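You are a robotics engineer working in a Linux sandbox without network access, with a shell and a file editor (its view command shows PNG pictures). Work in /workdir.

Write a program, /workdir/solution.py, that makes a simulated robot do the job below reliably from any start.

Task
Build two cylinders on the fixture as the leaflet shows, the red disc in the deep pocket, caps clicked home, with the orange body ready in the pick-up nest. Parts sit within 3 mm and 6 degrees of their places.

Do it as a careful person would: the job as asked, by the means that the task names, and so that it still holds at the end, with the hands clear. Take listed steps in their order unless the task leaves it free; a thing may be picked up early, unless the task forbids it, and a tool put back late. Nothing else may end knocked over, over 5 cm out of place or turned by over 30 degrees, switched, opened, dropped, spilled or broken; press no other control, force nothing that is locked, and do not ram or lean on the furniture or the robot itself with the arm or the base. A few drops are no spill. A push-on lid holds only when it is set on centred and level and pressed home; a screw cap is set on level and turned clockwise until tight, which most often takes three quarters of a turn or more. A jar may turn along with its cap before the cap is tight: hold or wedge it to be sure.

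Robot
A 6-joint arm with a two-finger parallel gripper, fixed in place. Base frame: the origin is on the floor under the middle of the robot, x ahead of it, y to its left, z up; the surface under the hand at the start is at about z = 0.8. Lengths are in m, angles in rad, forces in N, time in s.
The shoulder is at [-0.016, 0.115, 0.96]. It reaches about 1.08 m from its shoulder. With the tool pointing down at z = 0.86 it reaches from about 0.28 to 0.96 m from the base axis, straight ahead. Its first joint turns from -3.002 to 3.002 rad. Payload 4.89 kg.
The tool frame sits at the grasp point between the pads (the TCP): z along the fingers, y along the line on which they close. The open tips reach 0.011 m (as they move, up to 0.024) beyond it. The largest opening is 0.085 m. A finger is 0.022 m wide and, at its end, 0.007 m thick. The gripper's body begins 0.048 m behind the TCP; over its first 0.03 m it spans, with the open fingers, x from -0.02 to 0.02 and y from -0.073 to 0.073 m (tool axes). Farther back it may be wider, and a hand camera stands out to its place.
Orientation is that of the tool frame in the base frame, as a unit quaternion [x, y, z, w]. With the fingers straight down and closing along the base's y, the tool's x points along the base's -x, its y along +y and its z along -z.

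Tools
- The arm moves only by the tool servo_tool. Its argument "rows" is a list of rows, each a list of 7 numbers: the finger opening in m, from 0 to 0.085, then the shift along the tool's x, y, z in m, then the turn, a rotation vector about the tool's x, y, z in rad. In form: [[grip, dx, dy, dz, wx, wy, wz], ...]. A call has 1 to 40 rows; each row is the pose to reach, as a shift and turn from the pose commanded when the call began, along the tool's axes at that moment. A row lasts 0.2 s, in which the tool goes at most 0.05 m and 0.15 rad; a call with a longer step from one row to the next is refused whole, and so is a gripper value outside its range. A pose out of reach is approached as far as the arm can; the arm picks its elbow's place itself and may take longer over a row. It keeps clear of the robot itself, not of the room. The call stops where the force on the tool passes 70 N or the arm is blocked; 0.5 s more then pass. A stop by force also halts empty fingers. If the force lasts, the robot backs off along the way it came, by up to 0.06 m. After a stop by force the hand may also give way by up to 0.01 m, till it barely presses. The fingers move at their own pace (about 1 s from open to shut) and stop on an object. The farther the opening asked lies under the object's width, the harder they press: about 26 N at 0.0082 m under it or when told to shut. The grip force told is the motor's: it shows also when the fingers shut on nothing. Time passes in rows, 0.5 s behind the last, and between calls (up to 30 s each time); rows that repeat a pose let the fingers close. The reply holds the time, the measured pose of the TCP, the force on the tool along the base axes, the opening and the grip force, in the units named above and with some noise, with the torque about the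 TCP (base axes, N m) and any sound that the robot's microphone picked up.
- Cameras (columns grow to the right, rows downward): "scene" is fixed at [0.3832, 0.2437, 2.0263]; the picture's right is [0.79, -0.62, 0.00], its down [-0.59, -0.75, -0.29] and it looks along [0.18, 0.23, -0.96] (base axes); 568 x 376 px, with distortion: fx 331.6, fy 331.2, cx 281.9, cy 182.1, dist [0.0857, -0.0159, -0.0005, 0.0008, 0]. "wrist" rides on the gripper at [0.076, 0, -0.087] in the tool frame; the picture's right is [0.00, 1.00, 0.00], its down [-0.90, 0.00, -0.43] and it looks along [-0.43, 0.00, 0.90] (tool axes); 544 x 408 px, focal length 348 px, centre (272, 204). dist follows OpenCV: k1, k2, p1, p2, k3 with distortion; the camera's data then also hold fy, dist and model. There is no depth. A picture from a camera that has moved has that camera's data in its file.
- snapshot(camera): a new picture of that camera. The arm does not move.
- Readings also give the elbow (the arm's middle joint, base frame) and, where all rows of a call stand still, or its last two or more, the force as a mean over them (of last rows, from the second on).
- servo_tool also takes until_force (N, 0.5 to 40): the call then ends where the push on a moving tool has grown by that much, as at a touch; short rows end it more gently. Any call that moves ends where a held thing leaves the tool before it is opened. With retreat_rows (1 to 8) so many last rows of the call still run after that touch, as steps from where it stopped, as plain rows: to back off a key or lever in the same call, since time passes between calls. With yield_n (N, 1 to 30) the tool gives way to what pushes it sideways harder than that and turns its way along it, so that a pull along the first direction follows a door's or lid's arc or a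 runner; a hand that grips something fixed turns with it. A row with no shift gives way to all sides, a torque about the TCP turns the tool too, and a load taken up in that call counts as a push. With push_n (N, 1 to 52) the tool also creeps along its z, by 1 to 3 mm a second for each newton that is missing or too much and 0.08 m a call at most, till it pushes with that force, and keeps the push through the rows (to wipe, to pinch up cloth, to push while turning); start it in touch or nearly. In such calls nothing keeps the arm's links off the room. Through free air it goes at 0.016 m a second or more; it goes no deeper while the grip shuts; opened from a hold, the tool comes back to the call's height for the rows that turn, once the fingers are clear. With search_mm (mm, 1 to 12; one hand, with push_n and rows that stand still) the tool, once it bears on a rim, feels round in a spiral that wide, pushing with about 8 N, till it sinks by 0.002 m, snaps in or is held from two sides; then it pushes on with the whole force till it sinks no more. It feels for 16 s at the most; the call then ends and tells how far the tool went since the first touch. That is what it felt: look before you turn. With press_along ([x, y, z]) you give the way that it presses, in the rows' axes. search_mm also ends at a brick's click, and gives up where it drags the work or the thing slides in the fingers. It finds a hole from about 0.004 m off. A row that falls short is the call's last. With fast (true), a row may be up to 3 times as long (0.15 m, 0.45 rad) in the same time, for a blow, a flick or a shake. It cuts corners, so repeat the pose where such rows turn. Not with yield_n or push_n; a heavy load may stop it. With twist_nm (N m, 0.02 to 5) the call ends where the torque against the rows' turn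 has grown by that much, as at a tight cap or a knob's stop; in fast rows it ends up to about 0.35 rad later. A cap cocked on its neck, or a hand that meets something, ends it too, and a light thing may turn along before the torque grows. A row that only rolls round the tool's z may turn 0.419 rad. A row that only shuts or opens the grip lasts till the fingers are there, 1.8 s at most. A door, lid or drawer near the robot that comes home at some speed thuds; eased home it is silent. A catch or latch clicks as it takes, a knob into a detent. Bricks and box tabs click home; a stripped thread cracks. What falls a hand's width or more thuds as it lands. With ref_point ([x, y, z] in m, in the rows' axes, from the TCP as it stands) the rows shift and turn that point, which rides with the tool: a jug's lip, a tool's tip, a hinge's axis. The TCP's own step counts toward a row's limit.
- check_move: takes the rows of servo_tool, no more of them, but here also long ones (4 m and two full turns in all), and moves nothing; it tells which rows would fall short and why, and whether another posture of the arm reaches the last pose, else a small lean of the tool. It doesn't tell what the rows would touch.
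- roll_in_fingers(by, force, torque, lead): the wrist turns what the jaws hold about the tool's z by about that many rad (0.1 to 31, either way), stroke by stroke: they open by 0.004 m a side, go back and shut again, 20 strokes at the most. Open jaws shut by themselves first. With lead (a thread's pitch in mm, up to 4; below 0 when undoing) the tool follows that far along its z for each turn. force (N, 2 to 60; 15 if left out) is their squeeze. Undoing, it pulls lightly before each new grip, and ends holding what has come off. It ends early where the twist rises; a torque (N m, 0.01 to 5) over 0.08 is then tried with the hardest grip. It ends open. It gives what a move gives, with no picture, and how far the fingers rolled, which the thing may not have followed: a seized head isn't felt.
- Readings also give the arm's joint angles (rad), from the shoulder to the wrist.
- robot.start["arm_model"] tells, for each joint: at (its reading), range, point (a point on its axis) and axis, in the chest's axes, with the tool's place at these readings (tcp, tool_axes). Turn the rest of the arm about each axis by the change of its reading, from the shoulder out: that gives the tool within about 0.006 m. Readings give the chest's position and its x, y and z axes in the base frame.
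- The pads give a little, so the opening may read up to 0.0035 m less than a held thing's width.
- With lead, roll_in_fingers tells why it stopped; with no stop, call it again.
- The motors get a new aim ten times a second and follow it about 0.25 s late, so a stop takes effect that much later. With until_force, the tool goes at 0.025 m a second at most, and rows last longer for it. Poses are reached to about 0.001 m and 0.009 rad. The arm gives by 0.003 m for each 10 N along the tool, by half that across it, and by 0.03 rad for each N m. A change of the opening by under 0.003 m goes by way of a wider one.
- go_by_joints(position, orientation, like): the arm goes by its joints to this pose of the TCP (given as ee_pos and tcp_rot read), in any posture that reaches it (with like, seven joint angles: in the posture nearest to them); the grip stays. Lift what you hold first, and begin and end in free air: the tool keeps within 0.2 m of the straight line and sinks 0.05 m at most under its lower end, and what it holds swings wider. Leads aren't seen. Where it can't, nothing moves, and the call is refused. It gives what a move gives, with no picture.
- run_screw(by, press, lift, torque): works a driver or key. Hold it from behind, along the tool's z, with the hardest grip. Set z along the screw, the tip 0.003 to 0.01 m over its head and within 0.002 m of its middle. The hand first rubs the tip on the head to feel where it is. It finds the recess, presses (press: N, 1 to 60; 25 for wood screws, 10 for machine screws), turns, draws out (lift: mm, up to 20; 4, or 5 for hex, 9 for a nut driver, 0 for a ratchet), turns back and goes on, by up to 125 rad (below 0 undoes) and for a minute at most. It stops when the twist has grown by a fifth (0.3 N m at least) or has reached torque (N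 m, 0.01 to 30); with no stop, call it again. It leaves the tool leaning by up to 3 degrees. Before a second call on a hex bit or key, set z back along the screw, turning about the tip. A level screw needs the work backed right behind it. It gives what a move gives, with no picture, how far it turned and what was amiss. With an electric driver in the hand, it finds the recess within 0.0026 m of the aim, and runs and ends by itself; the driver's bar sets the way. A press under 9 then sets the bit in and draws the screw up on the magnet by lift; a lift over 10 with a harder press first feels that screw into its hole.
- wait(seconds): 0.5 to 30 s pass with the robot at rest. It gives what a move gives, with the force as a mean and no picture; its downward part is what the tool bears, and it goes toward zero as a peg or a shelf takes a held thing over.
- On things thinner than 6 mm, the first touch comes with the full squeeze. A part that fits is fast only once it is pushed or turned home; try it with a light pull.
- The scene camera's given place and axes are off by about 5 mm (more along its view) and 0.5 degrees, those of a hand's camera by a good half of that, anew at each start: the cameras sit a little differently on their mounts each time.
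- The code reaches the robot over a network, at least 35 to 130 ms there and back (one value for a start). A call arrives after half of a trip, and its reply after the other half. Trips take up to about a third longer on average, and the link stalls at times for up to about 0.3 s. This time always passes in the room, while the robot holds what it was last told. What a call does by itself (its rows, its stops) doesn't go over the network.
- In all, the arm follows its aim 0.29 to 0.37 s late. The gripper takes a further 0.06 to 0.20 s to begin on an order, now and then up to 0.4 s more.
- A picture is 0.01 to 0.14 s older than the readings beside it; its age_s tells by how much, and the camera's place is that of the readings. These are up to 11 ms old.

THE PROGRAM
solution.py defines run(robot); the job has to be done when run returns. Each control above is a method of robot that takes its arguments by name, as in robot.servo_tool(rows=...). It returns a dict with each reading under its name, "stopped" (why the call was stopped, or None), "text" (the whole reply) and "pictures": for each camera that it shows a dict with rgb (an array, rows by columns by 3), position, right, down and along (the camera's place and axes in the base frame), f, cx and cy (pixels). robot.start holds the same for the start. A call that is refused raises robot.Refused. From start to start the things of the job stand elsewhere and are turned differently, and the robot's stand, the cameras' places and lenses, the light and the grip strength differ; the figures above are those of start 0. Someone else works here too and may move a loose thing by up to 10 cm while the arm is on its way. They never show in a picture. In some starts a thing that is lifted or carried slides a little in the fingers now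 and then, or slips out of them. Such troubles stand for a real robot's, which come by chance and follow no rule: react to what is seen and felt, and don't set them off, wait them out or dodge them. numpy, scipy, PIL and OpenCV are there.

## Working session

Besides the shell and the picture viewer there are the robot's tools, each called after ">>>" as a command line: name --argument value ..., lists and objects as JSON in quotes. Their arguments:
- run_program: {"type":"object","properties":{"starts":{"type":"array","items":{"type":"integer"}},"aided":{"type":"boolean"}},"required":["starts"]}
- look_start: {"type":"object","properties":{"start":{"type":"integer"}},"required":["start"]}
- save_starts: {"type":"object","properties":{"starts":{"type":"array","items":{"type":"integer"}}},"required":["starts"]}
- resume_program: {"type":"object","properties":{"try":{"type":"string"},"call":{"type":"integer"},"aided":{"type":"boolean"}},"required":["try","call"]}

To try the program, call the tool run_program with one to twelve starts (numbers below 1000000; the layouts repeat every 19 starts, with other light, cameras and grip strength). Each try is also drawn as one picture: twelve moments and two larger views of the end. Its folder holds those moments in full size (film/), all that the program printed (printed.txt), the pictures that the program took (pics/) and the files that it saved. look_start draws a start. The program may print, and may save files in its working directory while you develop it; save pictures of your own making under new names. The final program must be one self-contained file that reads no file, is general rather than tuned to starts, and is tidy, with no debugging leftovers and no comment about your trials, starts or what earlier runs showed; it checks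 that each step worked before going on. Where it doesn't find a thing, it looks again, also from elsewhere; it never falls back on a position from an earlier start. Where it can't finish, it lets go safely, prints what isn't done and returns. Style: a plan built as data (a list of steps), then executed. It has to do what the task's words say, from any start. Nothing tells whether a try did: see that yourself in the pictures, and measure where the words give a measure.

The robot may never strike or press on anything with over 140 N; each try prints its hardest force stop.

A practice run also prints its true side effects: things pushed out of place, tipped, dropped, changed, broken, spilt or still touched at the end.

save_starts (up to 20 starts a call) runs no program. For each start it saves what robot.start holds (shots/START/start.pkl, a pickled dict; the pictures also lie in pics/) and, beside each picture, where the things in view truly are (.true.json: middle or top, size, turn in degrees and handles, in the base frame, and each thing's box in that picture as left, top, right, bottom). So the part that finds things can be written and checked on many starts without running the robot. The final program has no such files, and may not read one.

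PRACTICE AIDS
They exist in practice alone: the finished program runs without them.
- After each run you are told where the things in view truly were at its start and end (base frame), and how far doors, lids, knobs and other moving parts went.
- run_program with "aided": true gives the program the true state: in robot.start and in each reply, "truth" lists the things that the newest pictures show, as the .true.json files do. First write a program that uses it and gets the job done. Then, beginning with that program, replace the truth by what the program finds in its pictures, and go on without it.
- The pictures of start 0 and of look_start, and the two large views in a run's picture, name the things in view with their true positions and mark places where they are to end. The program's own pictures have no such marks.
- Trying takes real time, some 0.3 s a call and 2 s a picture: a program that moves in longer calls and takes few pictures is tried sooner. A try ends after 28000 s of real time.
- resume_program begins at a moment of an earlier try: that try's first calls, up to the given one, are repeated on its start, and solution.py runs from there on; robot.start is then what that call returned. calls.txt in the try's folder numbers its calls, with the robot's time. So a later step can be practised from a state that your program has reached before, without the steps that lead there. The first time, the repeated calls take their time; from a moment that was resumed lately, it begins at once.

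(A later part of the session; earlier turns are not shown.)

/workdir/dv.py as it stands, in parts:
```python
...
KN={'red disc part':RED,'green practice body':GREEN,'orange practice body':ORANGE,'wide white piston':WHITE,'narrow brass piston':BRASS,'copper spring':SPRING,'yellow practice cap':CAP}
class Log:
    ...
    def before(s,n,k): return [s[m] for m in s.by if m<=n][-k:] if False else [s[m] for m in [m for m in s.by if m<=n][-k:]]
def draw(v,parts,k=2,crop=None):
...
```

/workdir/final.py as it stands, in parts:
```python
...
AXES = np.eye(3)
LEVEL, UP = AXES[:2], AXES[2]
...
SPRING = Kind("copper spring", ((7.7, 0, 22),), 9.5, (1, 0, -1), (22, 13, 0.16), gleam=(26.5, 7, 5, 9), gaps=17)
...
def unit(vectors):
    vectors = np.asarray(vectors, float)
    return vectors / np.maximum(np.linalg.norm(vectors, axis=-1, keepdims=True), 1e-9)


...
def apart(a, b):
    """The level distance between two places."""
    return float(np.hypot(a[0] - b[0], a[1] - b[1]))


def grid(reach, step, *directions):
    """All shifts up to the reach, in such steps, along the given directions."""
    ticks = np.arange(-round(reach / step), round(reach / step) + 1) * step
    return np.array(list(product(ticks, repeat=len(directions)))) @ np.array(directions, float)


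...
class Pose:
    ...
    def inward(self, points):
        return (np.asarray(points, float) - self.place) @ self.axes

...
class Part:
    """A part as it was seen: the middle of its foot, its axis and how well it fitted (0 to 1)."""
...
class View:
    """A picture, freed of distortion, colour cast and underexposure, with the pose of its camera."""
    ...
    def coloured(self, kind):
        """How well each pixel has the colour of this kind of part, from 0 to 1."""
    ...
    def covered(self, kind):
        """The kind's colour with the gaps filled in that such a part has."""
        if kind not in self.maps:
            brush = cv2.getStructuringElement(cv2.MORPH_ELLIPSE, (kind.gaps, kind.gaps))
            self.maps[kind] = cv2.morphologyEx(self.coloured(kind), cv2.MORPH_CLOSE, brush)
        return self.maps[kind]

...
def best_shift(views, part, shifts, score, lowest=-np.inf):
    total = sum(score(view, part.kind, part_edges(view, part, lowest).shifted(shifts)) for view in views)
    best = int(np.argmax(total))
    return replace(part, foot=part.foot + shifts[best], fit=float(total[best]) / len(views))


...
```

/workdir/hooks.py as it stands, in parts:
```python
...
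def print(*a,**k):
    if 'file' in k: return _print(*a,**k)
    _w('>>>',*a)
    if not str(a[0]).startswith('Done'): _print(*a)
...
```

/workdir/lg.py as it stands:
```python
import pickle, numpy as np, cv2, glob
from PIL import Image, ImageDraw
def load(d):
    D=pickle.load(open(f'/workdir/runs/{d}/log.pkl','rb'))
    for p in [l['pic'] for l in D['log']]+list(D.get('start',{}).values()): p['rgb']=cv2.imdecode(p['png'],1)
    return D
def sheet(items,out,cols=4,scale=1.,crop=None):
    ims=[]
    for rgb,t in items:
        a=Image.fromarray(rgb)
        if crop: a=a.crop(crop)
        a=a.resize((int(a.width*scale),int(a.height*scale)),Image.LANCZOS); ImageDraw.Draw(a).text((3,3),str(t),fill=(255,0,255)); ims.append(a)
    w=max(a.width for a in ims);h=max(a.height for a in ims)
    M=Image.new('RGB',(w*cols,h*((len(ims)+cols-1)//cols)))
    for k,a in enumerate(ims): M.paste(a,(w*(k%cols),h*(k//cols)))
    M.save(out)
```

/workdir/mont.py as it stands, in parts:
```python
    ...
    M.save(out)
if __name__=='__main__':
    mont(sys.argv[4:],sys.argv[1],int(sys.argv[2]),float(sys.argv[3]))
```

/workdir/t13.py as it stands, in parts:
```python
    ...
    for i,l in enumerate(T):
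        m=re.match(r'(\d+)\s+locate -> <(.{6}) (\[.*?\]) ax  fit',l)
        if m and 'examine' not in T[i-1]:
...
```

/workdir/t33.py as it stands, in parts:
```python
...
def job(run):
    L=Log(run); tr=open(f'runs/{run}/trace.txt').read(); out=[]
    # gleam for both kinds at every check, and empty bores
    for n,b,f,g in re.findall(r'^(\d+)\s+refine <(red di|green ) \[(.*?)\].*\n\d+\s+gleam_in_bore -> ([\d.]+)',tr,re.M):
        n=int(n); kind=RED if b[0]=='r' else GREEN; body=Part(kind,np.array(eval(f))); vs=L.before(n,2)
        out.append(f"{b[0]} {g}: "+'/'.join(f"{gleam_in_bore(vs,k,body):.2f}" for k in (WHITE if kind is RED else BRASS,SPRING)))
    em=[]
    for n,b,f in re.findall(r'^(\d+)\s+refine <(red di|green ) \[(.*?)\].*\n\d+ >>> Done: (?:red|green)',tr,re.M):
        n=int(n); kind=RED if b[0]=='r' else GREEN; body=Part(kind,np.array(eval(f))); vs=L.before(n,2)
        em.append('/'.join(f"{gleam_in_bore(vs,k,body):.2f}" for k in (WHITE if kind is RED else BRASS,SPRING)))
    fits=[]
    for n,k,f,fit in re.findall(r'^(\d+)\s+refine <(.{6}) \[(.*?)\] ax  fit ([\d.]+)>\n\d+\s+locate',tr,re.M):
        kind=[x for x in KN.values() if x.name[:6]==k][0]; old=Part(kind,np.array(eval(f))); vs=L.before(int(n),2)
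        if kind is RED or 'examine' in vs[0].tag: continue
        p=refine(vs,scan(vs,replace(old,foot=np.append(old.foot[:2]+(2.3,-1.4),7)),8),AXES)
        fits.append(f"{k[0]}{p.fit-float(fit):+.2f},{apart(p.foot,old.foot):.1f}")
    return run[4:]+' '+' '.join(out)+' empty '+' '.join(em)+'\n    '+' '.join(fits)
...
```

>>> run_program --starts '[20,21,22,23,24,25]' --aided true

```text
start 20: the program ran to its end; ended at 1153 s after 578 calls; force stops 0; side effects: none; picture: runs/017_start20/film.png
truly, at the start (base frame, m): red disc part middle [0.753, 0.322, 0.839], turned -45.0 degrees; wide white piston middle [0.588, 0.217, 0.816], turned -45.0 degrees; copper spring middle [0.547, 0.265, 0.813], turned 21.0 degrees; green practice body middle [0.511, 0.293, 0.819], turned -45.0 degrees; narrow brass piston middle [0.703, 0.086, 0.816], turned -91.0 degrees; orange practice body middle [0.795, 0.009, 0.819], turned -45.0 degrees; yellow practice cap middle [0.629, 0.176, 0.811], turned -45.0 degrees; yellow practice cap middle [0.678, 0.127, 0.811], turned -45.0 degrees; upper coils middle [0.547, 0.265, 0.821], slid to 0.0 (shut 0.0, open 0.008); spare end cap middle [0.338, 0.532, 0.807], turned -45.0 degrees; upper coils middle [0.379, 0.557, 0.817], slid to 0.0 (shut 0.0, open 0.008); coil spring middle [0.379, 0.557, 0.809], turned 121.0 degrees; upper coils middle [0.366, 0.578, 0.817], slid to 0.0 (shut 0.0, open 0.008); spare end cap middle [0.303, 0.567, 0.807], turned -45.0 degrees
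truly, at the end (base frame, m): red disc part middle [0.72, 0.356, 0.826], turned -45.0 degrees; wide white piston middle [0.588, 0.217, 0.816], turned -45.0 degrees; green practice body middle [0.754, 0.323, 0.839], turned -30.0 degrees; narrow brass piston middle [0.755, 0.323, 0.838], turned -150.0 degrees; orange practice body middle [0.795, 0.009, 0.819], turned -45.0 degrees; yellow practice cap middle [0.629, 0.176, 0.811], turned -44.0 degrees; yellow practice cap middle [0.678, 0.127, 0.811], turned -45.0 degrees; practice parts rail middle [0.653, 0.151, 0.803], turned -45.0 degrees; upper coils middle [0.754, 0.322, 0.846], slid to 0.0 (shut 0.0, open 0.008); upper coils middle [0.719, 0.355, 0.83], slid to 0.0 (shut 0.0, open 0.008); spring feeder slide middle [0.88, 0.209, 0.826], slid to 0.0 (shut 0.0, open 0.066); end cap middle [1.042, 0.301, 0.936], turned -45.0 degrees; end cap middle [1.042, 0.301, 0.927], turned -45.0 degrees; end cap middle [1.042, 0.301, 0.918], turned -45.0 degrees; end cap middle [1.042, 0.301, 0.91], turned -45.0 degrees
truly, parts that move: upper coils slides from 0 (shut) to 8 (open) mm: 0 at the start, 0 to 0.1 on the way, 0 at the end; spring feeder slide slides from 0 (shut) to 66 (open) mm: 0 at the start, 0 to 0 on the way, 0 at the end; clamp knob turns from 0 (shut) to 180 (open) degrees: 0 at the start, 0 to 0 on the way, 0 at the end; slotted stop bar slides from 0 (shut) to 40 (open) mm: 0 at the start, 0 to 0 on the way, 0 at the end; cap pusher slides from 0 (shut) to 83 (open) mm: 0 at the start, 0 to 0 on the way, 0 at the end
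Trouble: DROP copper spring at [-75.  105.2  82.3].
The copper spring has fallen over and is stood up again.
Trouble: DROP copper spring at [-75.  123.8  82.3].
The copper spring has fallen over and is stood up again.
Trouble: DROP copper spring at [-75. 165.  82.].
Trouble: DROP narrow brass piston at [-50.2 123.8  96. ].
The narrow brass piston has fallen over and is stood up again.
Trouble: DROP narrow brass piston at [-50.2 103.1  95.9].
The narrow brass piston has fallen over and is stood up again.
The narrow brass piston has fallen over and is stood up again.
Trouble: DROP narrow brass piston at [-50.2 165.   95.2].
Trouble: DROP copper spring at [56.7  0.7 94. ].
Trouble: DROP copper spring at [-50.5 103.4  95.2].
Trouble: DROP copper spring at [-45.4 143.2  94.8].
The job is done.

start 21: the program ran to its end; ended at 2119 s after 1068 calls; force stops 0; side effects: none; picture: runs/017_start21/film.png
truly, at the start (base frame, m): red disc part middle [0.789, 0.499, 0.839], turned -45.0 degrees; wide white piston middle [0.623, 0.394, 0.816], turned -45.0 degrees; copper spring middle [0.587, 0.429, 0.813], turned -45.0 degrees; green practice body middle [0.546, 0.47, 0.819], turned -45.0 degrees; narrow brass piston middle [0.754, 0.263, 0.816], turned -45.0 degrees; copper spring middle [0.79, 0.227, 0.813], turned -45.0 degrees; orange practice body middle [0.831, 0.186, 0.819], turned -45.0 degrees; yellow practice cap middle [0.664, 0.353, 0.811], turned -45.0 degrees; yellow practice cap middle [0.713, 0.304, 0.811], turned -45.0 degrees; upper coils middle [0.587, 0.429, 0.821], slid to 0.0 (shut 0.0, open 0.008); practice parts rail middle [0.689, 0.328, 0.803], turned -45.0 degrees; upper coils middle [0.79, 0.227, 0.821], slid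 to 0.0 (shut 0.0, open 0.008); upper coils middle [0.924, 0.378, 0.929], slid to 0.0 (shut 0.0, open 0.008)
truly, at the end (base frame, m): red disc part middle [0.755, 0.533, 0.826], turned -45.0 degrees; wide white piston middle [0.62, 0.396, 0.816], turned -42.0 degrees; copper spring middle [0.754, 0.533, 0.83], turned -51.0 degrees; green practice body middle [0.788, 0.499, 0.839], turned -30.0 degrees; narrow brass piston middle [0.665, 0.396, 0.798], turned -176.0 degrees; copper spring middle [0.569, 0.288, 0.808], turned -134.0 degrees; orange practice body middle [0.831, 0.186, 0.819], turned -45.0 degrees; yellow practice cap middle [0.664, 0.353, 0.811], turned -45.0 degrees; yellow practice cap middle [0.713, 0.304, 0.811], turned -45.0 degrees; practice parts rail middle [0.689, 0.328, 0.803], turned -45.0 degrees; upper coils middle [0.924, 0.378, 0.929], slid to 0.0 (shut 0.0, open 0.008); upper coils middle [0.563, 0.293, 0.808], slid to -0.0 (shut 0.0, open 0.008); spring feeder slide middle [0.915, 0.386, 0.826], slid to 0.0 (shut 0.0, open 0.066)
truly, parts that move: upper coils slides from 0 (shut) to 8 (open) mm: 0 at the start, 0 to 8 on the way, -0 at the end; spring feeder slide slides from 0 (shut) to 66 (open) mm: 0 at the start, 0 to 0 on the way, 0 at the end; slotted stop bar slides from 0 (shut) to 40 (open) mm: 0 at the start, 0 to 0 on the way, 0 at the end; clamp knob turns from 0 (shut) to 180 (open) degrees: 0 at the start, 0 to 0 on the way, 0 at the end; cap pusher slides from 0 (shut) to 83 (open) mm: 0 at the start, 0 to 0 on the way, 0 at the end; height probe slides from 0 (shut) to 64 (open) mm: 0 at the start, 0 to 0 on the way, 0 at the end
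Trouble: DROP copper spring at [-75.   20.9  81.9].
Trouble: DROP copper spring at [-75.   41.2  81.8].
Trouble: DROP copper spring at [-75.  143.8  82.3].
Trouble: DROP narrow brass piston at [-50.6  20.6  96.5].
Trouble: DROP narrow brass piston at [-50.6 103.1  96.2].
The narrow brass piston has fallen over and is stood up again.
Trouble: the fingers can't get at the narrow brass piston.
The narrow brass piston has fallen over and is stood up again.
Trouble: the fingers can't get at the narrow brass piston.
The narrow brass piston has fallen over and is stood up again.
Trouble: the fingers can't get at the narrow brass piston.
The narrow brass piston has fallen over and is stood up again.
Trouble: the fingers can't get at the narrow brass piston.
The narrow brass piston has fallen over and is stood up again.
Trouble: the fingers can't get at the narrow brass piston.
The narrow brass piston has fallen over and is stood up again.
Trouble: the fingers can't get at the narrow brass piston.
The narrow brass piston has fallen over and is stood up again.
Trouble: the fingers can't get at the narrow brass piston.
The narrow brass piston has fallen over and is stood up again.
Trouble: the fingers can't get at the narrow brass piston.
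FAILED narrow brass piston to the shallow pocket
Trouble: DROP copper spring at [-50.6  20.6  94.1].
Trouble: the copper spring wasn't found.
The copper spring has fallen over and is stood up again.
The copper spring has fallen over and is stood up again.
Trouble: the fingers didn't close on the copper spring as expected.
The copper spring has fallen over and is stood up again.
Trouble: the fingers didn't close on the copper spring as expected.
The copper spring has fallen over and is stood up again.
Trouble: the fingers didn't close on the copper spring as expected.
The copper spring has fallen over and is stood up again.
Trouble: the fingers didn't close on the copper spring as expected.
Trouble: the copper spring is no longer under the hand.
The copper spring isn't where it was.
The copper spring has fallen over and is stood up again.
FAILED copper spring to the shallow pocket
The job is done.

start 22: the program ran to its end; ended at 927 s after 491 calls; force stops 0; side effects: none; picture: runs/017_start22/film.png
truly, at the start (base frame, m): red disc part middle [0.789, 0.428, 0.839], turned -45.0 degrees; wide white piston middle [0.63, 0.318, 0.816], turned -45.0 degrees; green practice body middle [0.554, 0.394, 0.819], turned -45.0 degrees; narrow brass piston middle [0.762, 0.186, 0.816], turned -45.0 degrees; orange practice body middle [0.838, 0.11, 0.819], turned -45.0 degrees; yellow practice cap middle [0.671, 0.277, 0.811], turned -45.0 degrees; yellow practice cap middle [0.721, 0.227, 0.811], turned -45.0 degrees
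truly, at the end (base frame, m): red disc part middle [0.756, 0.463, 0.826], turned -45.0 degrees; wide white piston middle [0.63, 0.318, 0.816], turned -45.0 degrees; green practice body middle [0.79, 0.429, 0.839], turned -60.0 degrees; narrow brass piston middle [0.79, 0.429, 0.838], turned 172.0 degrees; copper spring middle [0.79, 0.429, 0.846], turned -122.0 degrees; orange practice body middle [0.838, 0.11, 0.819], turned -45.0 degrees; yellow practice cap middle [0.671, 0.277, 0.811], turned -45.0 degrees; yellow practice cap middle [0.721, 0.227, 0.811], turned -45.0 degrees; practice parts rail middle [0.696, 0.252, 0.803], turned -45.0 degrees; upper coils middle [0.757, 0.463, 0.83], slid to 0.0 (shut 0.0, open 0.008); spring feeder slide middle [0.915, 0.315, 0.826], slid to 0.0 (shut 0.0, open 0.066); end cap middle [1.077, 0.408, 0.936], turned -45.0 degrees
truly, parts that move: spring feeder slide slides from 0 (shut) to 66 (open) mm: 0 at the start, 0 to 0 on the way, 0 at the end; upper coils slides from 0 (shut) to 8 (open) mm: 0 at the start, 0 to 0 on the way, 0 at the end; cap pusher slides from 0 (shut) to 83 (open) mm: 0 at the start, 0 to 0 on the way, 0 at the end; slotted stop bar slides from 0 (shut) to 40 (open) mm: 0 at the start, 0 to 0 on the way, 0 at the end; clamp knob turns from 0 (shut) to 180 (open) degrees: 0 at the start, 0 to 0 on the way, 0 at the end; height probe slides from 0 (shut) to 64 (open) mm: 0 at the start, 0 to 0 on the way, 0 at the end
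Trouble: DROP copper spring at [-114.7    1.5   81.3].
Trouble: DROP copper spring at [-75.   84.1  82.1].
Trouble: DROP copper spring at [-74.3 144.6  81.6].
Trouble: DROP narrow brass piston at [-50.1  63.2  96.5].
The narrow brass piston has fallen over and is stood up again.
The narrow brass piston has fallen over and is stood up again.
Trouble: DROP narrow brass piston at [-50.1 123.8  95.6].
Trouble: DROP narrow brass piston at [-49.9 147.5  96. ].
Trouble: DROP copper spring at [91.1  1.1 95.9].
Trouble: DROP copper spring at [-50.  178.6  93.9].
Trouble: DROP copper spring at [-54.7 156.3  94.8].
The job is done.

start 23: the program ran to its end; ended at 2376 s after 1229 calls; force stops 0; side effects: none; picture: runs/017_start23/film.png
truly, at the start (base frame, m): red disc part middle [0.789, 0.428, 0.839], turned -45.0 degrees; wide white piston middle [0.623, 0.323, 0.816], turned -45.0 degrees; copper spring middle [0.588, 0.359, 0.813], turned -45.0 degrees; green practice body middle [0.547, 0.4, 0.819], turned -45.0 degrees; narrow brass piston middle [0.754, 0.192, 0.816], turned -45.0 degrees; copper spring middle [0.79, 0.156, 0.813], turned -45.0 degrees; orange practice body middle [0.831, 0.115, 0.819], turned -45.0 degrees; yellow practice cap middle [0.664, 0.282, 0.811], turned -45.0 degrees; yellow practice cap middle [0.713, 0.233, 0.811], turned -45.0 degrees; spare end cap middle [0.373, 0.638, 0.807], turned -45.0 degrees; spare end cap middle [0.338, 0.673, 0.807], turned -45.0 degrees; upper coils middle [0.415, 0.663, 0.817], slid to 0.0 (shut 0.0, open 0.008); coil spring middle [0.415, 0.663, 0.809], turned 121.0 degrees; upper coils middle [0.401, 0.684, 0.817], slid to 0.0 (shut 0.0, open 0.008); upper coils middle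 [0.382, 0.7, 0.817], slid to 0.0 (shut 0.0, open 0.008); coil spring middle [0.401, 0.684, 0.809], turned -128.0 degrees
truly, at the end (base frame, m): red disc part middle [0.755, 0.462, 0.826], turned -45.0 degrees; wide white piston middle [0.623, 0.323, 0.816], turned -45.0 degrees; green practice body middle [0.789, 0.428, 0.839], turned -45.0 degrees; narrow brass piston middle [0.644, 0.346, 0.798], turned -95.0 degrees; copper spring middle [0.658, 0.347, 0.808], turned 143.0 degrees; orange practice body middle [0.831, 0.115, 0.819], turned -45.0 degrees; yellow practice cap middle [0.664, 0.282, 0.811], turned -45.0 degrees; yellow practice cap middle [0.713, 0.233, 0.811], turned -45.0 degrees; practice parts rail middle [0.689, 0.257, 0.803], turned -45.0 degrees; upper coils middle [0.924, 0.307, 0.929], slid to 0.0 (shut 0.0, open 0.008); upper coils middle [0.654, 0.341, 0.808], slid to 0.0 (shut 0.0, open 0.008); upper coils middle [0.756, 0.461, 0.83], slid to 0.0 (shut 0.0, open 0.008); spring feeder slide middle [0.915, 0.315, 0.826], slid to 0.0 (shut 0.0, open 0.066); end cap middle [1.078, 0.407, 0.936], turned -45.0 degrees; end cap middle [1.078, 0.407, 0.927], turned -45.0 degrees; end cap middle [1.078, 0.407, 0.918], turned -45.0 degrees
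truly, parts that move: upper coils slides from 0 (shut) to 8 (open) mm: 0 at the start, 0 to 7.8 on the way, 0 at the end; spring feeder slide slides from 0 (shut) to 66 (open) mm: 0 at the start, 0 to 0 on the way, 0 at the end; clamp knob turns from 0 (shut) to 180 (open) degrees: 0 at the start, 0 to 0 on the way, 0 at the end; height probe slides from 0 (shut) to 64 (open) mm: 0 at the start, 0 to 0 on the way, 0 at the end; slotted stop bar slides from 0 (shut) to 40 (open) mm: 0 at the start, 0 to 0 on the way, 0 at the end
Trouble: DROP copper spring at [-75.   20.6  82.4].
The copper spring has fallen over and is stood up again.
Trouble: the fingers touched something above the copper spring.
The copper spring has fallen over and is stood up again.
The copper spring has fallen over and is stood up again.
Trouble: DROP copper spring at [-75.   82.5  81.1].
Trouble: DROP copper spring at [-74.3 165.   82.3].
Trouble: DROP narrow brass piston at [-50.2  41.6  95.7].
The narrow brass piston has fallen over and is stood up again.
Trouble: the fingers can't get at the narrow brass piston.
The narrow brass piston has fallen over and is stood up again.
Trouble: the fingers can't get at the narrow brass piston.
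The narrow brass piston has fallen over and is stood up again.
Trouble: the fingers can't get at the narrow brass piston.
The narrow brass piston has fallen over and is stood up again.
Trouble: the fingers can't get at the narrow brass piston.
The narrow brass piston has fallen over and is stood up again.
Trouble: the fingers can't get at the narrow brass piston.
The narrow brass piston has fallen over and is stood up again.
Trouble: the fingers can't get at the narrow brass piston.
The narrow brass piston has fallen over and is stood up again.
Trouble: the fingers can't get at the narrow brass piston.
The narrow brass piston has fallen over and is stood up again.
Trouble: the fingers can't get at the narrow brass piston.
FAILED narrow brass piston to the shallow pocket
Trouble: DROP copper spring at [-50.2  82.5  94.5].
Trouble: DROP copper spring at [-49.8 126.5  94.8].
Trouble: the copper spring wasn't found.
The copper spring has fallen over and is stood up again.
Trouble: the fingers touched something above the copper spring.
Trouble: the copper spring wasn't found.
The copper spring has fallen over and is stood up again.
Trouble: the fingers touched something above the copper spring.
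Trouble: the copper spring wasn't found.
The copper spring has fallen over and is stood up again.
Trouble: the fingers touched something above the copper spring.
The copper spring has fallen over and is stood up again.
Trouble: the fingers touched something above the copper spring.
Trouble: the copper spring wasn't found.
FAILED copper spring to the shallow pocket
The job is done.

start 24: the program ran to its end; ended at 2822 s after 1536 calls; force stops 0; side effects: none; picture: runs/017_start24/film.png
truly, at the start (base frame, m): red disc part middle [0.824, 0.464, 0.839], turned -45.0 degrees; wide white piston middle [0.658, 0.359, 0.816], turned -45.0 degrees; green practice body middle [0.582, 0.435, 0.819], turned -45.0 degrees; orange practice body middle [0.866, 0.151, 0.819], turned -45.0 degrees; yellow practice cap middle [0.699, 0.318, 0.811], turned -45.0 degrees; yellow practice cap middle [0.749, 0.268, 0.811], turned -45.0 degrees
truly, at the end (base frame, m): red disc part middle [0.791, 0.498, 0.826], turned -45.0 degrees; wide white piston middle [0.658, 0.359, 0.816], turned -45.0 degrees; copper spring middle [0.728, 0.418, 0.808], turned -42.0 degrees; green practice body middle [0.824, 0.464, 0.839], turned -30.0 degrees; narrow brass piston middle [0.825, 0.464, 0.838], turned 100.0 degrees; orange practice body middle [0.866, 0.151, 0.819], turned -45.0 degrees; yellow practice cap middle [0.699, 0.318, 0.811], turned -45.0 degrees; yellow practice cap middle [0.749, 0.268, 0.811], turned -45.0 degrees; practice parts rail middle [0.724, 0.293, 0.803], turned -45.0 degrees; upper coils middle [0.959, 0.342, 0.929], slid to 0.0 (shut 0.0, open 0.008); upper coils middle [0.733, 0.424, 0.808], slid to -0.0 (shut 0.0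, open 0.008); spring feeder slide middle [0.951, 0.351, 0.826], slid to 0.0 (shut 0.0, open 0.066); end cap middle [1.113, 0.443, 0.936], turned -45.0 degrees
truly, parts that move: spring feeder slide slides from 0 (shut) to 66 (open) mm: 0 at the start, 0 to 0 on the way, 0 at the end; upper coils slides from 0 (shut) to 8 (open) mm: 0 at the start, 0 to 0.1 on the way, -0 at the end; clamp knob turns from 0 (shut) to 180 (open) degrees: 0 at the start, 0 to 0 on the way, 0 at the end; slotted stop bar slides from 0 (shut) to 40 (open) mm: 0 at the start, 0 to 0 on the way, 0 at the end; cap pusher slides from 0 (shut) to 83 (open) mm: 0 at the start, 0 to 0 on the way, 0 at the end; height probe slides from 0 (shut) to 64 (open) mm: 0 at the start, 0 to 0 on the way, 0 at the end
Trouble: DROP copper spring at [-75.  123.8  81.1].
The copper spring has fallen over and is stood up again.
Trouble: the fingers didn't close on the copper spring as expected.
The copper spring has fallen over and is stood up again.
Trouble: the fingers touched something above the copper spring.
The copper spring has fallen over and is stood up again.
Trouble: the fingers touched something above the copper spring.
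The copper spring has fallen over and is stood up again.
Trouble: the fingers touched something above the copper spring.
Trouble: the copper spring wasn't found.
The copper spring has fallen over and is stood up again.
Trouble: the fingers touched something above the copper spring.
The copper spring has fallen over and is stood up again.
Trouble: the fingers touched something above the copper spring.
The copper spring has fallen over and is stood up again.
Trouble: the fingers touched something above the copper spring.
FAILED copper spring to the deep pocket
Trouble: DROP narrow brass piston at [-50.5  61.9  95.3].
The narrow brass piston has fallen over and is stood up again.
The narrow brass piston has fallen over and is stood up again.
Trouble: DROP narrow brass piston at [-50.5 165.   97. ].
Trouble: DROP narrow brass piston at [-48.8 161.3  95.2].
Trouble: a pose is out of reach.
The narrow brass piston has fallen over and is stood up again.
The narrow brass piston has fallen over and is stood up again.
Trouble: DROP copper spring at [-50.5 103.1  95.3].
Trouble: the copper spring wasn't found.
Trouble: a pose is out of reach.
The copper spring has fallen over and is stood up again.
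Trouble: the copper spring wasn't found.
The copper spring has fallen over and is stood up again.
Trouble: the copper spring wasn't found.
Trouble: the copper spring wasn't found.
The copper spring has fallen over and is stood up again.
Trouble: the copper spring wasn't found.
FAILED copper spring to the shallow pocket
The job is done.

start 25: the program ran to its end; ended at 2559 s after 1427 calls; force stops 0; side effects: none; picture: runs/017_start25/film.png
truly, at the start (base frame, m): red disc part middle [0.824, 0.393, 0.839], turned -45.0 degrees; wide white piston middle [0.658, 0.288, 0.816], turned -45.0 degrees; copper spring middle [0.623, 0.323, 0.813], turned -45.0 degrees; green practice body middle [0.582, 0.364, 0.819], turned -45.0 degrees; narrow brass piston middle [0.79, 0.157, 0.816], turned -45.0 degrees; copper spring middle [0.815, 0.128, 0.813], turned -57.0 degrees; orange practice body middle [0.866, 0.08, 0.819], turned -45.0 degrees; yellow practice cap middle [0.699, 0.247, 0.811], turned -45.0 degrees; yellow practice cap middle [0.749, 0.198, 0.811], turned -45.0 degrees; spare end cap middle [0.408, 0.603, 0.807], turned -45.0 degrees; spare end cap middle [0.373, 0.638, 0.807], turned -45.0 degrees; upper coils middle [0.45, 0.628, 0.817], slid to 0.0 (shut 0.0, open 0.008); coil spring middle [0.45, 0.628, 0.809], turned 121.0 degrees; upper coils middle [0.436, 0.649, 0.817], slid to 0.0 (shut 0.0, open 0.008); upper coils middle [0.623, 0.323, 0.821], slid to 0.0 (shut 0.0, open 0.008); coil spring middle [0.436, 0.649, 0.809], turned -128.0 degrees
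truly, at the end (base frame, m): red disc part middle [0.791, 0.427, 0.826], turned -45.0 degrees; wide white piston middle [0.658, 0.288, 0.816], turned -45.0 degrees; green practice body middle [0.824, 0.394, 0.839], turned -45.0 degrees; narrow brass piston middle [0.799, 0.284, 0.806], turned 76.0 degrees; copper spring middle [0.602, 0.18, 0.808], turned -135.0 degrees; orange practice body middle [0.866, 0.08, 0.819], turned -45.0 degrees; yellow practice cap middle [0.699, 0.247, 0.811], turned -45.0 degrees; yellow practice cap middle [0.749, 0.198, 0.811], turned -45.0 degrees; practice parts rail middle [0.724, 0.222, 0.803], turned -45.0 degrees; upper coils middle [0.959, 0.272, 0.929], slid to 0.0 (shut 0.0, open 0.008); coil spring middle [0.959, 0.272, 0.921], turned -45.0 degrees; upper coils middle [0.597, 0.185, 0.808], slid to -0.0 (shut 0.0, open 0.008); upper coils middle [0.791, 0.427, 0.83], slid to 0.0 (shut 0.0, open 0.008); spring feeder slide middle [0.951, 0.28, 0.826], slid to 0.0 (shut 0.0, open 0.066)
truly, parts that move: upper coils slides from 0 (shut) to 8 (open) mm: 0 at the start, 0 to 8 on the way, 0 at the end; spring feeder slide slides from 0 (shut) to 66 (open) mm: 0 at the start, 0 to 0 on the way, 0 at the end; slotted stop bar slides from 0 (shut) to 40 (open) mm: 0 at the start, 0 to 0 on the way, 0 at the end; clamp knob turns from 0 (shut) to 180 (open) degrees: 0 at the start, 0 to 0 on the way, 0 at the end; cap pusher slides from 0 (shut) to 83 (open) mm: 0 at the start, 0 to 0 on the way, 0 at the end
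Trouble: DROP copper spring at [-126.2   -0.1   81.7].
Trouble: DROP copper spring at [-126.7    0.9   80.6].
Trouble: DROP copper spring at [-75.  144.5  81.7].
Trouble: DROP narrow brass piston at [-50.9 103.1  96.3].
The narrow brass piston has fallen over and is stood up again.
Trouble: the fingers touched something above the narrow brass piston.
The narrow brass piston has fallen over and is stood up again.
Trouble: the fingers touched something above the narrow brass piston.
The narrow brass piston has fallen over and is stood up again.
Trouble: the fingers touched something above the narrow brass piston.
The narrow brass piston has fallen over and is stood up again.
Trouble: the fingers touched something above the narrow brass piston.
The narrow brass piston has fallen over and is stood up again.
Trouble: the fingers touched something above the narrow brass piston.
The narrow brass piston has fallen over and is stood up again.
Trouble: the fingers touched something above the narrow brass piston.
The narrow brass piston has fallen over and is stood up again.
Trouble: the fingers touched something above the narrow brass piston.
The narrow brass piston has fallen over and is stood up again.
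Trouble: the fingers touched something above the narrow brass piston.
FAILED narrow brass piston to the shallow pocket
Trouble: DROP copper spring at [-50.9  41.2  94.4].
The copper spring has fallen over and is stood up again.
Trouble: the copper spring slipped out of the fingers.
Trouble: the copper spring wasn't found.
The copper spring has fallen over and is stood up again.
The copper spring has fallen over and is stood up again.
The copper spring has fallen over and is stood up again.
The copper spring has fallen over and is stood up again.
The copper spring has fallen over and is stood up again.
The copper spring has fallen over and is stood up again.
FAILED copper spring to the shallow pocket
The job is done.
```

```bash
cd /workdir && cat > t34.py <<'E'
exec(open('dv.py').read())
import re
# usage: run n kindletter ...   shows the three examine views up to n, with the logged fit
rows=[]
for a in sys.argv[1:]:
    run,n=a.split(':'); n=int(n); L=Log(run); tr=open(f'runs/{run}/trace.txt').read()
    m=re.search(rf'^{n}\s+examine -> <(.{{6}}) \[(.*?)\] ax (?:\[(.*?)\])? fit ([-\d.]+)',tr,re.M)
    kind=[x for x in KN.values() if x.name[:6]==m[1]][0]; p=Part(kind,np.array(eval(m[2])),unit(eval(m[3])) if m[3] else UP)
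    vs=L.before(n,3); it=[draw(v,[],3,crop=(p.middle,40)) for v in vs]
    print(a,m[0][-60:],[(np.round(c,1).tolist(),t['tilt']) for k,c,t in vs[0].truth if k is kind and apart(c,p.middle)<40])
    for v in vs:
        v.raw=np.repeat((v.covered(kind)*160+v.coloured(kind)*95).astype(np.uint8)[...,None],3,2); it.append(draw(v,[p],3,crop=(p.middle,40)))
    rows.append(np.hstack(it))
cv2.imwrite('o.png',np.vstack(rows)[...,::-1])
E
for s in 21 23 24 25; do echo == $s; grep "locate ->\|DROP at\|wasn't found" runs/017_start$s/trace.txt | sed 's/  */ /g; s/locate -> //' | cut -c1-90 | awk '{k=$0; sub(/^[0-9]+/,"",k); k=substr(k,1,16); if(k!=p) print; p=k}' | tail -17; done
```

```text
== 21
311 <narrow [-60.35, 31.04, 5.2] ax [-0.48, -0.01, -0.88] fit 0.98> (4s)
332 <narrow [-60.3, 30.94, 5.16] ax [-0.5, -0.02, -0.87] fit 0.98> (3s)
353 <narrow [-60.23, 31.0, 5.08] ax [-0.48, -0.0, -0.88] fit 0.98> (3s)
374 <narrow [-60.35, 30.85, 5.45] ax [-0.48, -0.01, -0.88] fit 0.98> (4s)
395 <narrow [-60.27, 30.82, 5.65] ax [-0.5, -0.01, -0.86] fit 0.99> (4s)
416 <narrow [-60.23, 30.78, 5.76] ax [-0.48, 0.02, -0.88] fit 0.99> (4s)
437 <narrow [-60.35, 30.79, 5.16] ax [-0.5, -0.0, -0.87] fit 0.99> (3s)
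441 <copper [142.7, -0.1, 7.0] ax fit 0.99> 
450 DROP at [-50.6 20.6 94.1] None
513 >>> Trouble: the copper spring wasn't found.
575 <copper [-36.78, -162.87, -2.32] ax [0.05, -0.25, 0.97] fit 0.36> (8s)
658 <copper [-64.66, -111.02, -6.97] ax [-0.26, -0.35, 0.9] fit 0.44> (12s)
742 <copper [-65.89, -114.17, -4.76] ax [-0.27, -0.36, 0.89] fit 0.42> (15s)
818 <copper [-60.44, -123.67, -8.03] ax [-0.34, 0.33, 0.88] fit 0.45> (12s)
892 <copper [-59.55, -114.5, -6.3] ax [-0.27, -0.36, 0.89] fit 0.46> (12s)
973 <copper [-66.48, -117.61, -11.89] ax fit 0.31> (13s)
1051 <copper [-66.12, -115.9, -4.67] ax [0.0, -0.35, 0.93] fit 0.37> (13s)
== 23
481 <narrow [-99.52, 31.29, 5.47] ax [0.5, -0.03, -0.87] fit 0.99> (4s)
503 <narrow [-99.59, 31.12, 5.27] ax [0.48, -0.01, -0.88] fit 0.99> (4s)
525 <narrow [-99.45, 31.31, 5.85] ax [0.5, -0.03, -0.87] fit 0.99> (3s)
547 <narrow [-99.7, 31.11, 5.47] ax [0.5, -0.03, -0.87] fit 0.98> (4s)
569 <narrow [-99.77, 31.11, 5.47] ax [0.5, -0.03, -0.87] fit 0.98> (4s)
573 <copper [142.8, 0.3, 7.0] ax fit 1.00> 
580 DROP at [-50.2 82.5 94.5] None
601 <copper [-50.16, 69.69, 0.16] ax fit 0.97> (3s)
609 DROP at [-49.8 126.5 94.8] None
668 >>> Trouble: the copper spring wasn't found.
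726 <copper [-82.22, 26.98, 6.45] ax [-0.15, 0.99, 0.08] fit 0.46> (9s)
821 >>> Trouble: the copper spring wasn't found.
879 <copper [-90.71, 49.11, 3.06] ax [0.08, -1.0, 0.0] fit 0.31> (9s)
973 >>> Trouble: the copper spring wasn't found.
1030 <copper [-89.6, 27.23, 3.28] ax [0.0, 1.0, 0.08] fit 0.30> (8s)
1128 <copper [-86.92, 27.27, 7.21] ax [0.04, 1.0, 0.03] fit 0.47> (9s)
1228 >>> Trouble: the copper spring wasn't found.
== 24
812 <narrow [-49.81, -111.63, 8.99] ax [-0.96, -0.05, -0.28] fit 0.93> (4s)
834 <narrow [-50.6, -113.34, 1.07] ax fit 0.96> (4s)
842 DROP at [-50.5 165. 97. ] None
870 <narrow [-47.18, 157.67, 1.1] ax fit 0.99> (4s)
879 DROP at [-48.8 161.3 95.2] None
905 <narrow [-48.75, 163.45, 9.37] ax [0.01, -0.96, -0.26] fit 0.94> (6s)
925 <narrow [-51.54, -116.46, 8.82] ax [-0.97, 0.03, -0.26] fit 0.92> (4s)
946 <narrow [-54.62, -114.81, 0.93] ax fit 1.00> (4s)
971 <copper [127.3, -16.2, 7.0] ax fit 0.97> 
977 DROP at [-50.5 103.1 95.3] None
1032 >>> Trouble: the copper spring wasn't found.
1092 <copper [-56.37, 34.09, -1.88] ax [-0.25, 0.16, 0.96] fit 0.41> (8s)
1176 >>> Trouble: the copper spring wasn't found.
1239 <copper [-51.43, -110.61, -12.58] ax [-0.47, 0.0, 0.88] fit 0.31> (9s)
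1316 >>> Trouble: the copper spring wasn't found.
1452 <copper [-68.48, -102.62, -6.22] ax [0.33, -0.28, 0.9] fit 0.31> (12s)
1535 >>> Trouble: the copper spring wasn't found.
== 25
299 <narrow [17.13, 102.23, 8.78] ax [-0.83, -0.51, -0.23] fit 0.91> (4s)
365 <narrow [17.12, 101.91, 8.73] ax [-0.83, -0.5, -0.23] fit 0.91> (4s)
428 <narrow [17.34, 101.94, 9.54] ax [-0.8, -0.49, -0.33] fit 0.89> (4s)
492 <narrow [17.32, 102.04, 8.59] ax [-0.83, -0.51, -0.23] fit 0.91> (4s)
563 <narrow [17.26, 102.16, 8.59] ax [-0.83, -0.51, -0.23] fit 0.91> (4s)
634 <narrow [17.2, 102.09, 8.78] ax [-0.83, -0.51, -0.23] fit 0.91> (4s)
699 <narrow [17.32, 102.04, 8.4] ax [-0.83, -0.51, -0.23] fit 0.91> (4s)
750 <copper [130.8, -1.8, 7.0] ax fit 1.00> 
759 DROP at [-50.9 41.2 94.4] None
821 <copper [-68.35, 46.23, -1.84] ax [0.16, -0.79, 0.59] fit 0.52> (10s)
912 >>> Trouble: the copper spring wasn't found.
993 <copper [21.44, -139.05, -9.61] ax [-0.19, -0.15, 0.97] fit 0.45> (15s)
1074 <copper [-91.97, -111.65, -3.77] ax [0.01, -0.31, 0.95] fit 0.37> (11s)
1157 <copper [-50.21, -111.51, -5.09] ax [-0.39, -0.02, 0.92] fit 0.40> (11s)
1239 <copper [-54.88, -115.63, -1.1] ax [-0.45, -0.02, 0.89] fit 0.35> (12s)
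1328 <copper [-62.79, -115.4, -5.41] ax [-0.34, -0.0, 0.94] fit 0.40> (14s)
1411 <copper [-55.26, -116.27, -5.33] ax [-0.31, -0.03, 0.95] fit 0.36> (12s)
```

```bash
cd /workdir && for r in "21 575 658" "23 668 726" "24 150 200" "25 759 821" "25 912 993"; do set -- $r; echo == $r; awk -v a=$2 -v b=$3 '$1>=a && $1<=b' runs/017_start$1/trace.txt | grep "examine ->" | sed 's/  */ /g' | cut -c1-90 | head -3; done
```

```text
== 21 575 658
575 examine -> <copper [127.06, 0.35, -14.36] ax [0.0, -0.41, 0.91] fit 0.00> 
597 examine -> <copper [-64.64, -111.55, -5.86] ax [-0.27, -0.36, 0.89] fit 0.42> 
618 examine -> <copper [-64.66, -111.02, -6.97] ax [-0.26, -0.35, 0.9] fit 0.44> 
== 23 668 726
668 examine -> <copper [124.04, -5.54, -13.9] ax fit 0.00> 
692 examine -> <copper [-82.22, 26.98, 6.45] ax [-0.15, 0.99, 0.08] fit 0.46> (2s)
720 examine -> <copper [-89.08, 27.28, 3.41] ax [-0.05, 0.99, 0.1] fit 0.29> 
== 24 150 200
158 examine -> <copper [-87.39, 106.44, 5.91] ax [0.04, -0.99, 0.1] fit 0.41> 
186 examine -> <copper [-87.49, 106.73, 7.02] ax [0.05, -1.0, 0.03] fit 0.46> 
192 examine -> <copper [-158.35, -2.62, -15.67] ax [0.41, -0.0, 0.91] fit 0.00> 
== 25 759 821
781 examine -> <copper [-68.35, 46.23, -1.84] ax [0.16, -0.79, 0.59] fit 0.52> 
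787 examine -> <copper [-69.44, 48.34, -1.12] ax [0.26, -0.96, 0.1] fit 0.33> (2s)
793 examine -> <copper [-63.96, 32.89, 3.35] ax [-0.31, -0.01, 0.95] fit 0.46> (2s)
== 25 912 993
912 examine -> <copper [135.45, -7.14, -13.55] ax [-0.47, 0.21, 0.86] fit 0.00> 
918 examine -> <copper [-81.25, -127.97, -18.26] ax [-0.1, 0.21, 0.97] fit 0.00> 
940 examine -> <copper [21.44, -139.05, -9.61] ax [-0.19, -0.15, 0.97] fit 0.45> 
```

```bash
cd /workdir && python t34.py 017_start21:311 017_start25:299 017_start21:597 017_start23:692 017_start24:158 017_start25:781
```

```text
017_start21:311 arrow [-60.35, 31.04, 5.2] ax [-0.48, -0.01, -0.88] fit 0.98 [([-64.9, 31.8, -1.3], 147)]
017_start25:299 rrow [17.13, 102.23, 8.78] ax [-0.83, -0.51, -0.23] fit 0.91 [([9.4, 96.9, 6.0], 104)]
017_start21:597 er [-64.64, -111.55, -5.86] ax [-0.27, -0.36, 0.89] fit 0.42 [([-69.7, -118.8, 8.7], 90)]
017_start23:692 copper [-82.22, 26.98, 6.45] ax [-0.15, 0.99, 0.08] fit 0.46 [([-85.0, 42.9, 8.5], 90)]
017_start24:158 copper [-87.39, 106.44, 5.91] ax [0.04, -0.99, 0.1] fit 0.41 [([-86.3, 91.1, 8.3], 90)]
017_start25:781 opper [-68.35, 46.23, -1.84] ax [0.16, -0.79, 0.59] fit 0.52 [([-67.6, 39.5, 8.0], 91)]
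```

View /workdir/o.png

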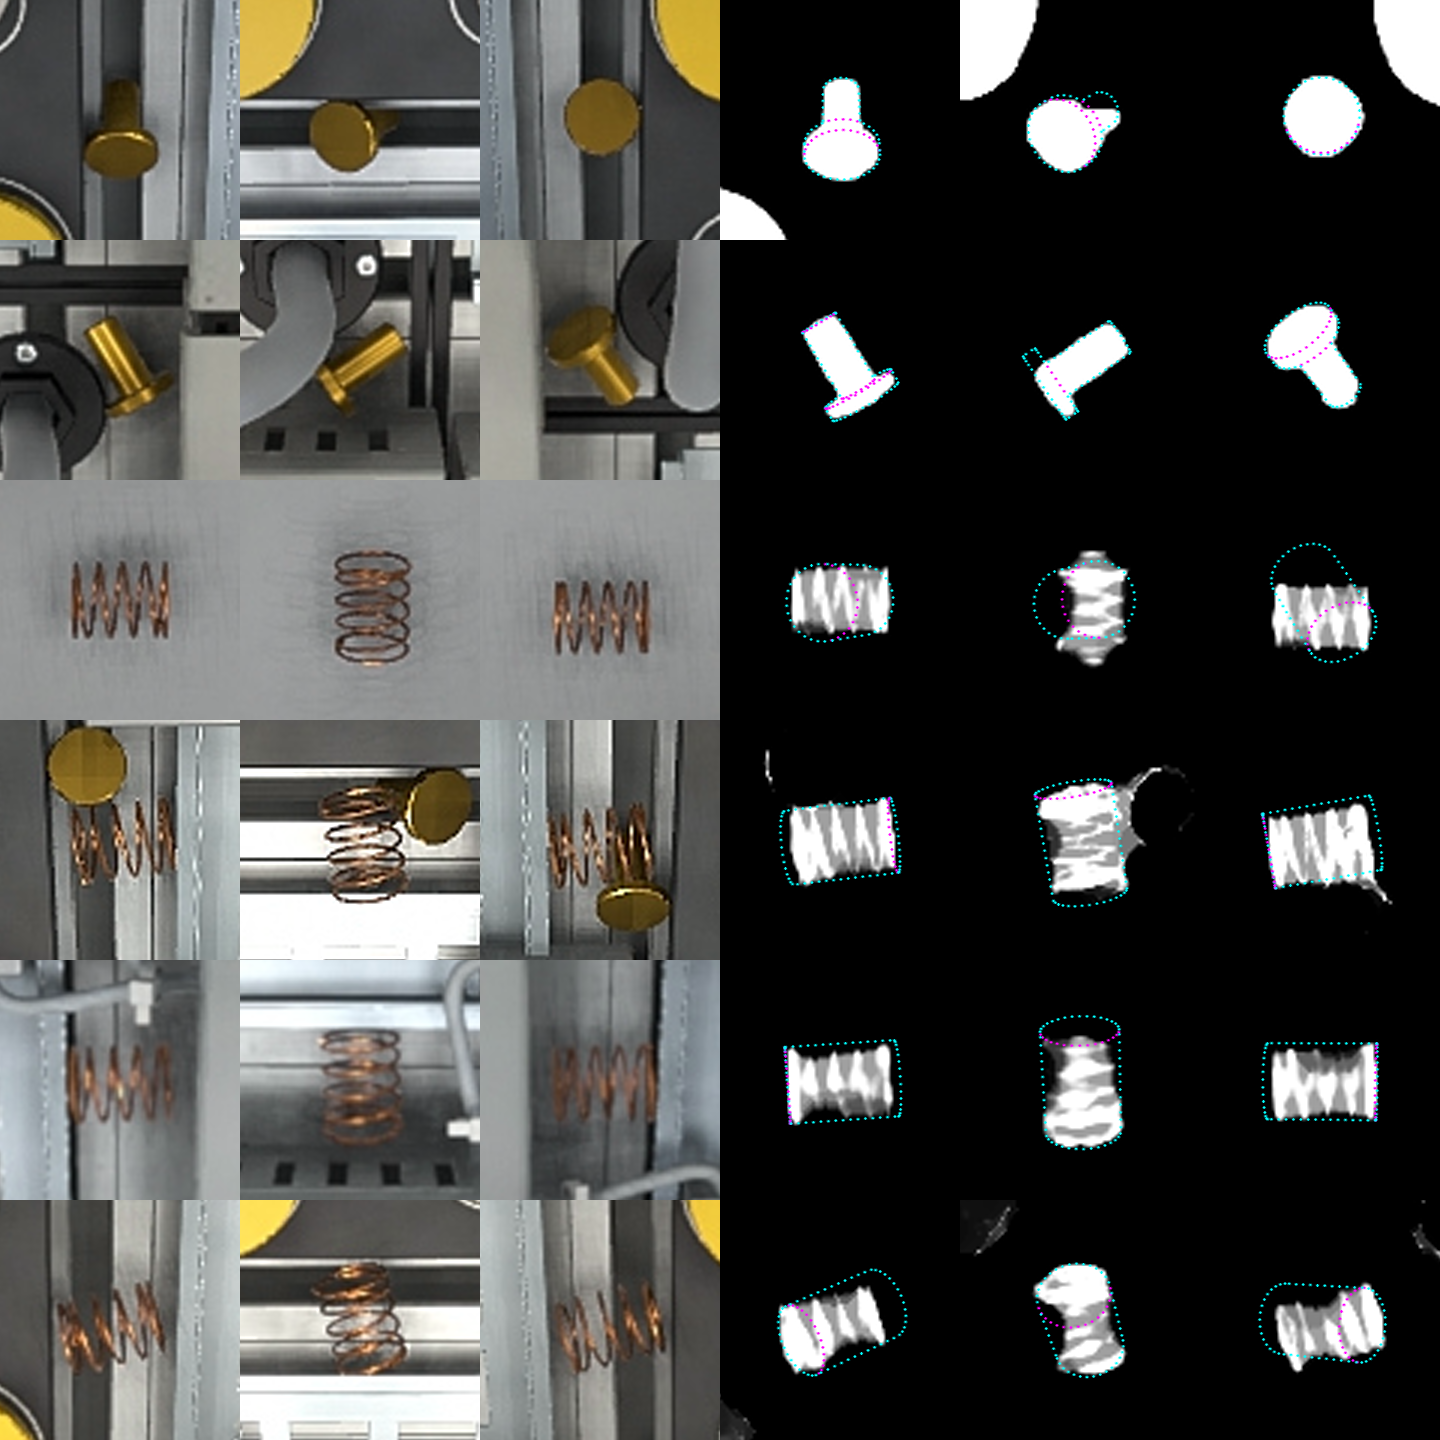

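```bash
cd /workdir && cat > t35.py <<'E'
exec(open('dv.py').read())
import os,re
C=[]
for run in [r for r in sorted(os.listdir('runs')) if r[:3] in('015','017')]:
    L=Log(run); tr=open(f'runs/{run}/trace.txt').read(); done=[]
    for n in re.findall(r'^(\d+)\s+examine -> <copper',tr,re.M):
        n=int(n); ns=[m for m in L.by if m<=n][-3:]; ls=[L.by[m] for m in ns]; pl=np.mean([L.frame.inward(l['tool'][0]) for l in ls],0)
        T=lambda name:[L.frame.inward(1000*np.array(t['centre'])) for l in ls for t in l['truth'] if t['name']==name and apart(L.frame.inward(1000*np.array(t['centre'])),pl)<25]
        lo,up=T('copper spring'),T('upper coils')
        if not(lo and up) or abs(np.linalg.norm(lo[0]-up[0])-8)>2: continue
        mid=(lo[0]+up[0])/2
        if any(np.linalg.norm(mid-c)<2 for c in done) or mid[1]>168: continue
        done.append(mid); vs=[L[m] for m in ns]
        for v in vs: del v.raw, v.truth
        C.append((run,n,mid,unit(up[0]-lo[0]),[v.__dict__ for v in vs]))
        size=[t['size'] for l in ls for t in l['truth'] if t['name'] in('copper spring','upper coils')]
print(len(C),sum(abs(c[3][2])<.5 for c in C),size[:2])
for c in C:
    for d in c[4]:
        for k in ('told','tool','frame','camera'): d[k]=(d[k].place,d[k].axes)
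pickle.dump(C,open('springs.pkl','wb'))
E
python t35.py
cat > t36.py <<'E'
exec(open('dv.py').read())
C=pickle.load(open('springs.pkl','rb'))
def mk(d):
    v=View.__new__(View); v.__dict__.update(d); v.maps={}
    for k in ('told','tool','frame','camera'): setattr(v,k,Pose(*d[k]))
    return v
C=[(r,n,m,a,[mk(d) for d in ds]) for r,n,m,a,ds in C]
if __name__=='__main__':
  for least in (.16,.1,.05):
    for r,h in ((7.7,22),(7.7,20.5),(7.2,20.5),(6.8,20)):
        K=replace(SPRING,stack=((r,0,h),),hue=(22,13,least)); f=[]
        for run,n,m,a,vs in C:
            a=a*np.sign(a[2]+1e-3); p=best_shift(vs,Part(K,m-h/2*a,a),grid(1,.5,*AXES),outline_score); f.append((abs(a[2])<.5,p.fit))
        f=np.array(f); print(least,r,h,'lying',np.percentile(f[f[:,0]>0,1],[0,25,50,100]),'up',np.percentile(f[f[:,0]==0,1],[0,25,50,100]))
E
python t36.py
```

```text
Traceback (most recent call last):
  File "/workdir/t35.py", line 16, in <module>
    size=[t['size'] for l in ls for t in l['truth'] if t['name'] in('copper spring','upper coils')]
          ~^^^^^^^^
KeyError: 'size'
Traceback (most recent call last):
  File "/workdir/t36.py", line 2, in <module>
    C=pickle.load(open('springs.pkl','rb'))
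                  ~~~~^^^^^^^^^^^^^^^^^^^^
FileNotFoundError: [Errno 2] No such file or directory: 'springs.pkl'
```

```bash
cd /workdir && sed -i "s/size=\[t\['size'\]/size=[t.get('size')/" t35.py && python t35.py && python t36.py
```

```text
49 21 [[0.016, 0.016, 0.012], None]
0.16 7.7 22 lying [0.15 0.25 0.32 0.74] up [0.68 0.93 0.97 0.99]
0.16 7.7 20.5 lying [0.17 0.31 0.43 0.86] up [0.76 0.94 0.97 1.  ]
0.16 7.2 20.5 lying [0.21 0.39 0.53 0.93] up [0.63 0.8  0.89 0.98]
0.16 6.8 20 lying [0.28 0.49 0.66 0.95] up [0.45 0.59 0.66 0.87]
0.1 7.7 22 lying [0.25 0.4  0.43 0.84] up [0.8  0.95 0.97 1.  ]
0.1 7.7 20.5 lying [0.31 0.5  0.57 0.93] up [0.79 0.95 0.98 1.  ]
0.1 7.2 20.5 lying [0.39 0.59 0.71 0.96] up [0.56 0.76 0.85 0.95]
0.1 6.8 20 lying [0.49 0.69 0.81 0.99] up [0.42 0.54 0.58 0.81]
0.05 7.7 22 lying [0.35 0.53 0.57 0.86] up [0.78 0.94 0.97 1.  ]
0.05 7.7 20.5 lying [0.45 0.64 0.7  0.97] up [0.77 0.94 0.97 1.  ]
0.05 7.2 20.5 lying [0.54 0.74 0.8  0.99] up [0.53 0.69 0.76 0.92]
0.05 6.8 20 lying [0.64 0.81 0.86 0.99] up [0.41 0.51 0.56 0.78]
```

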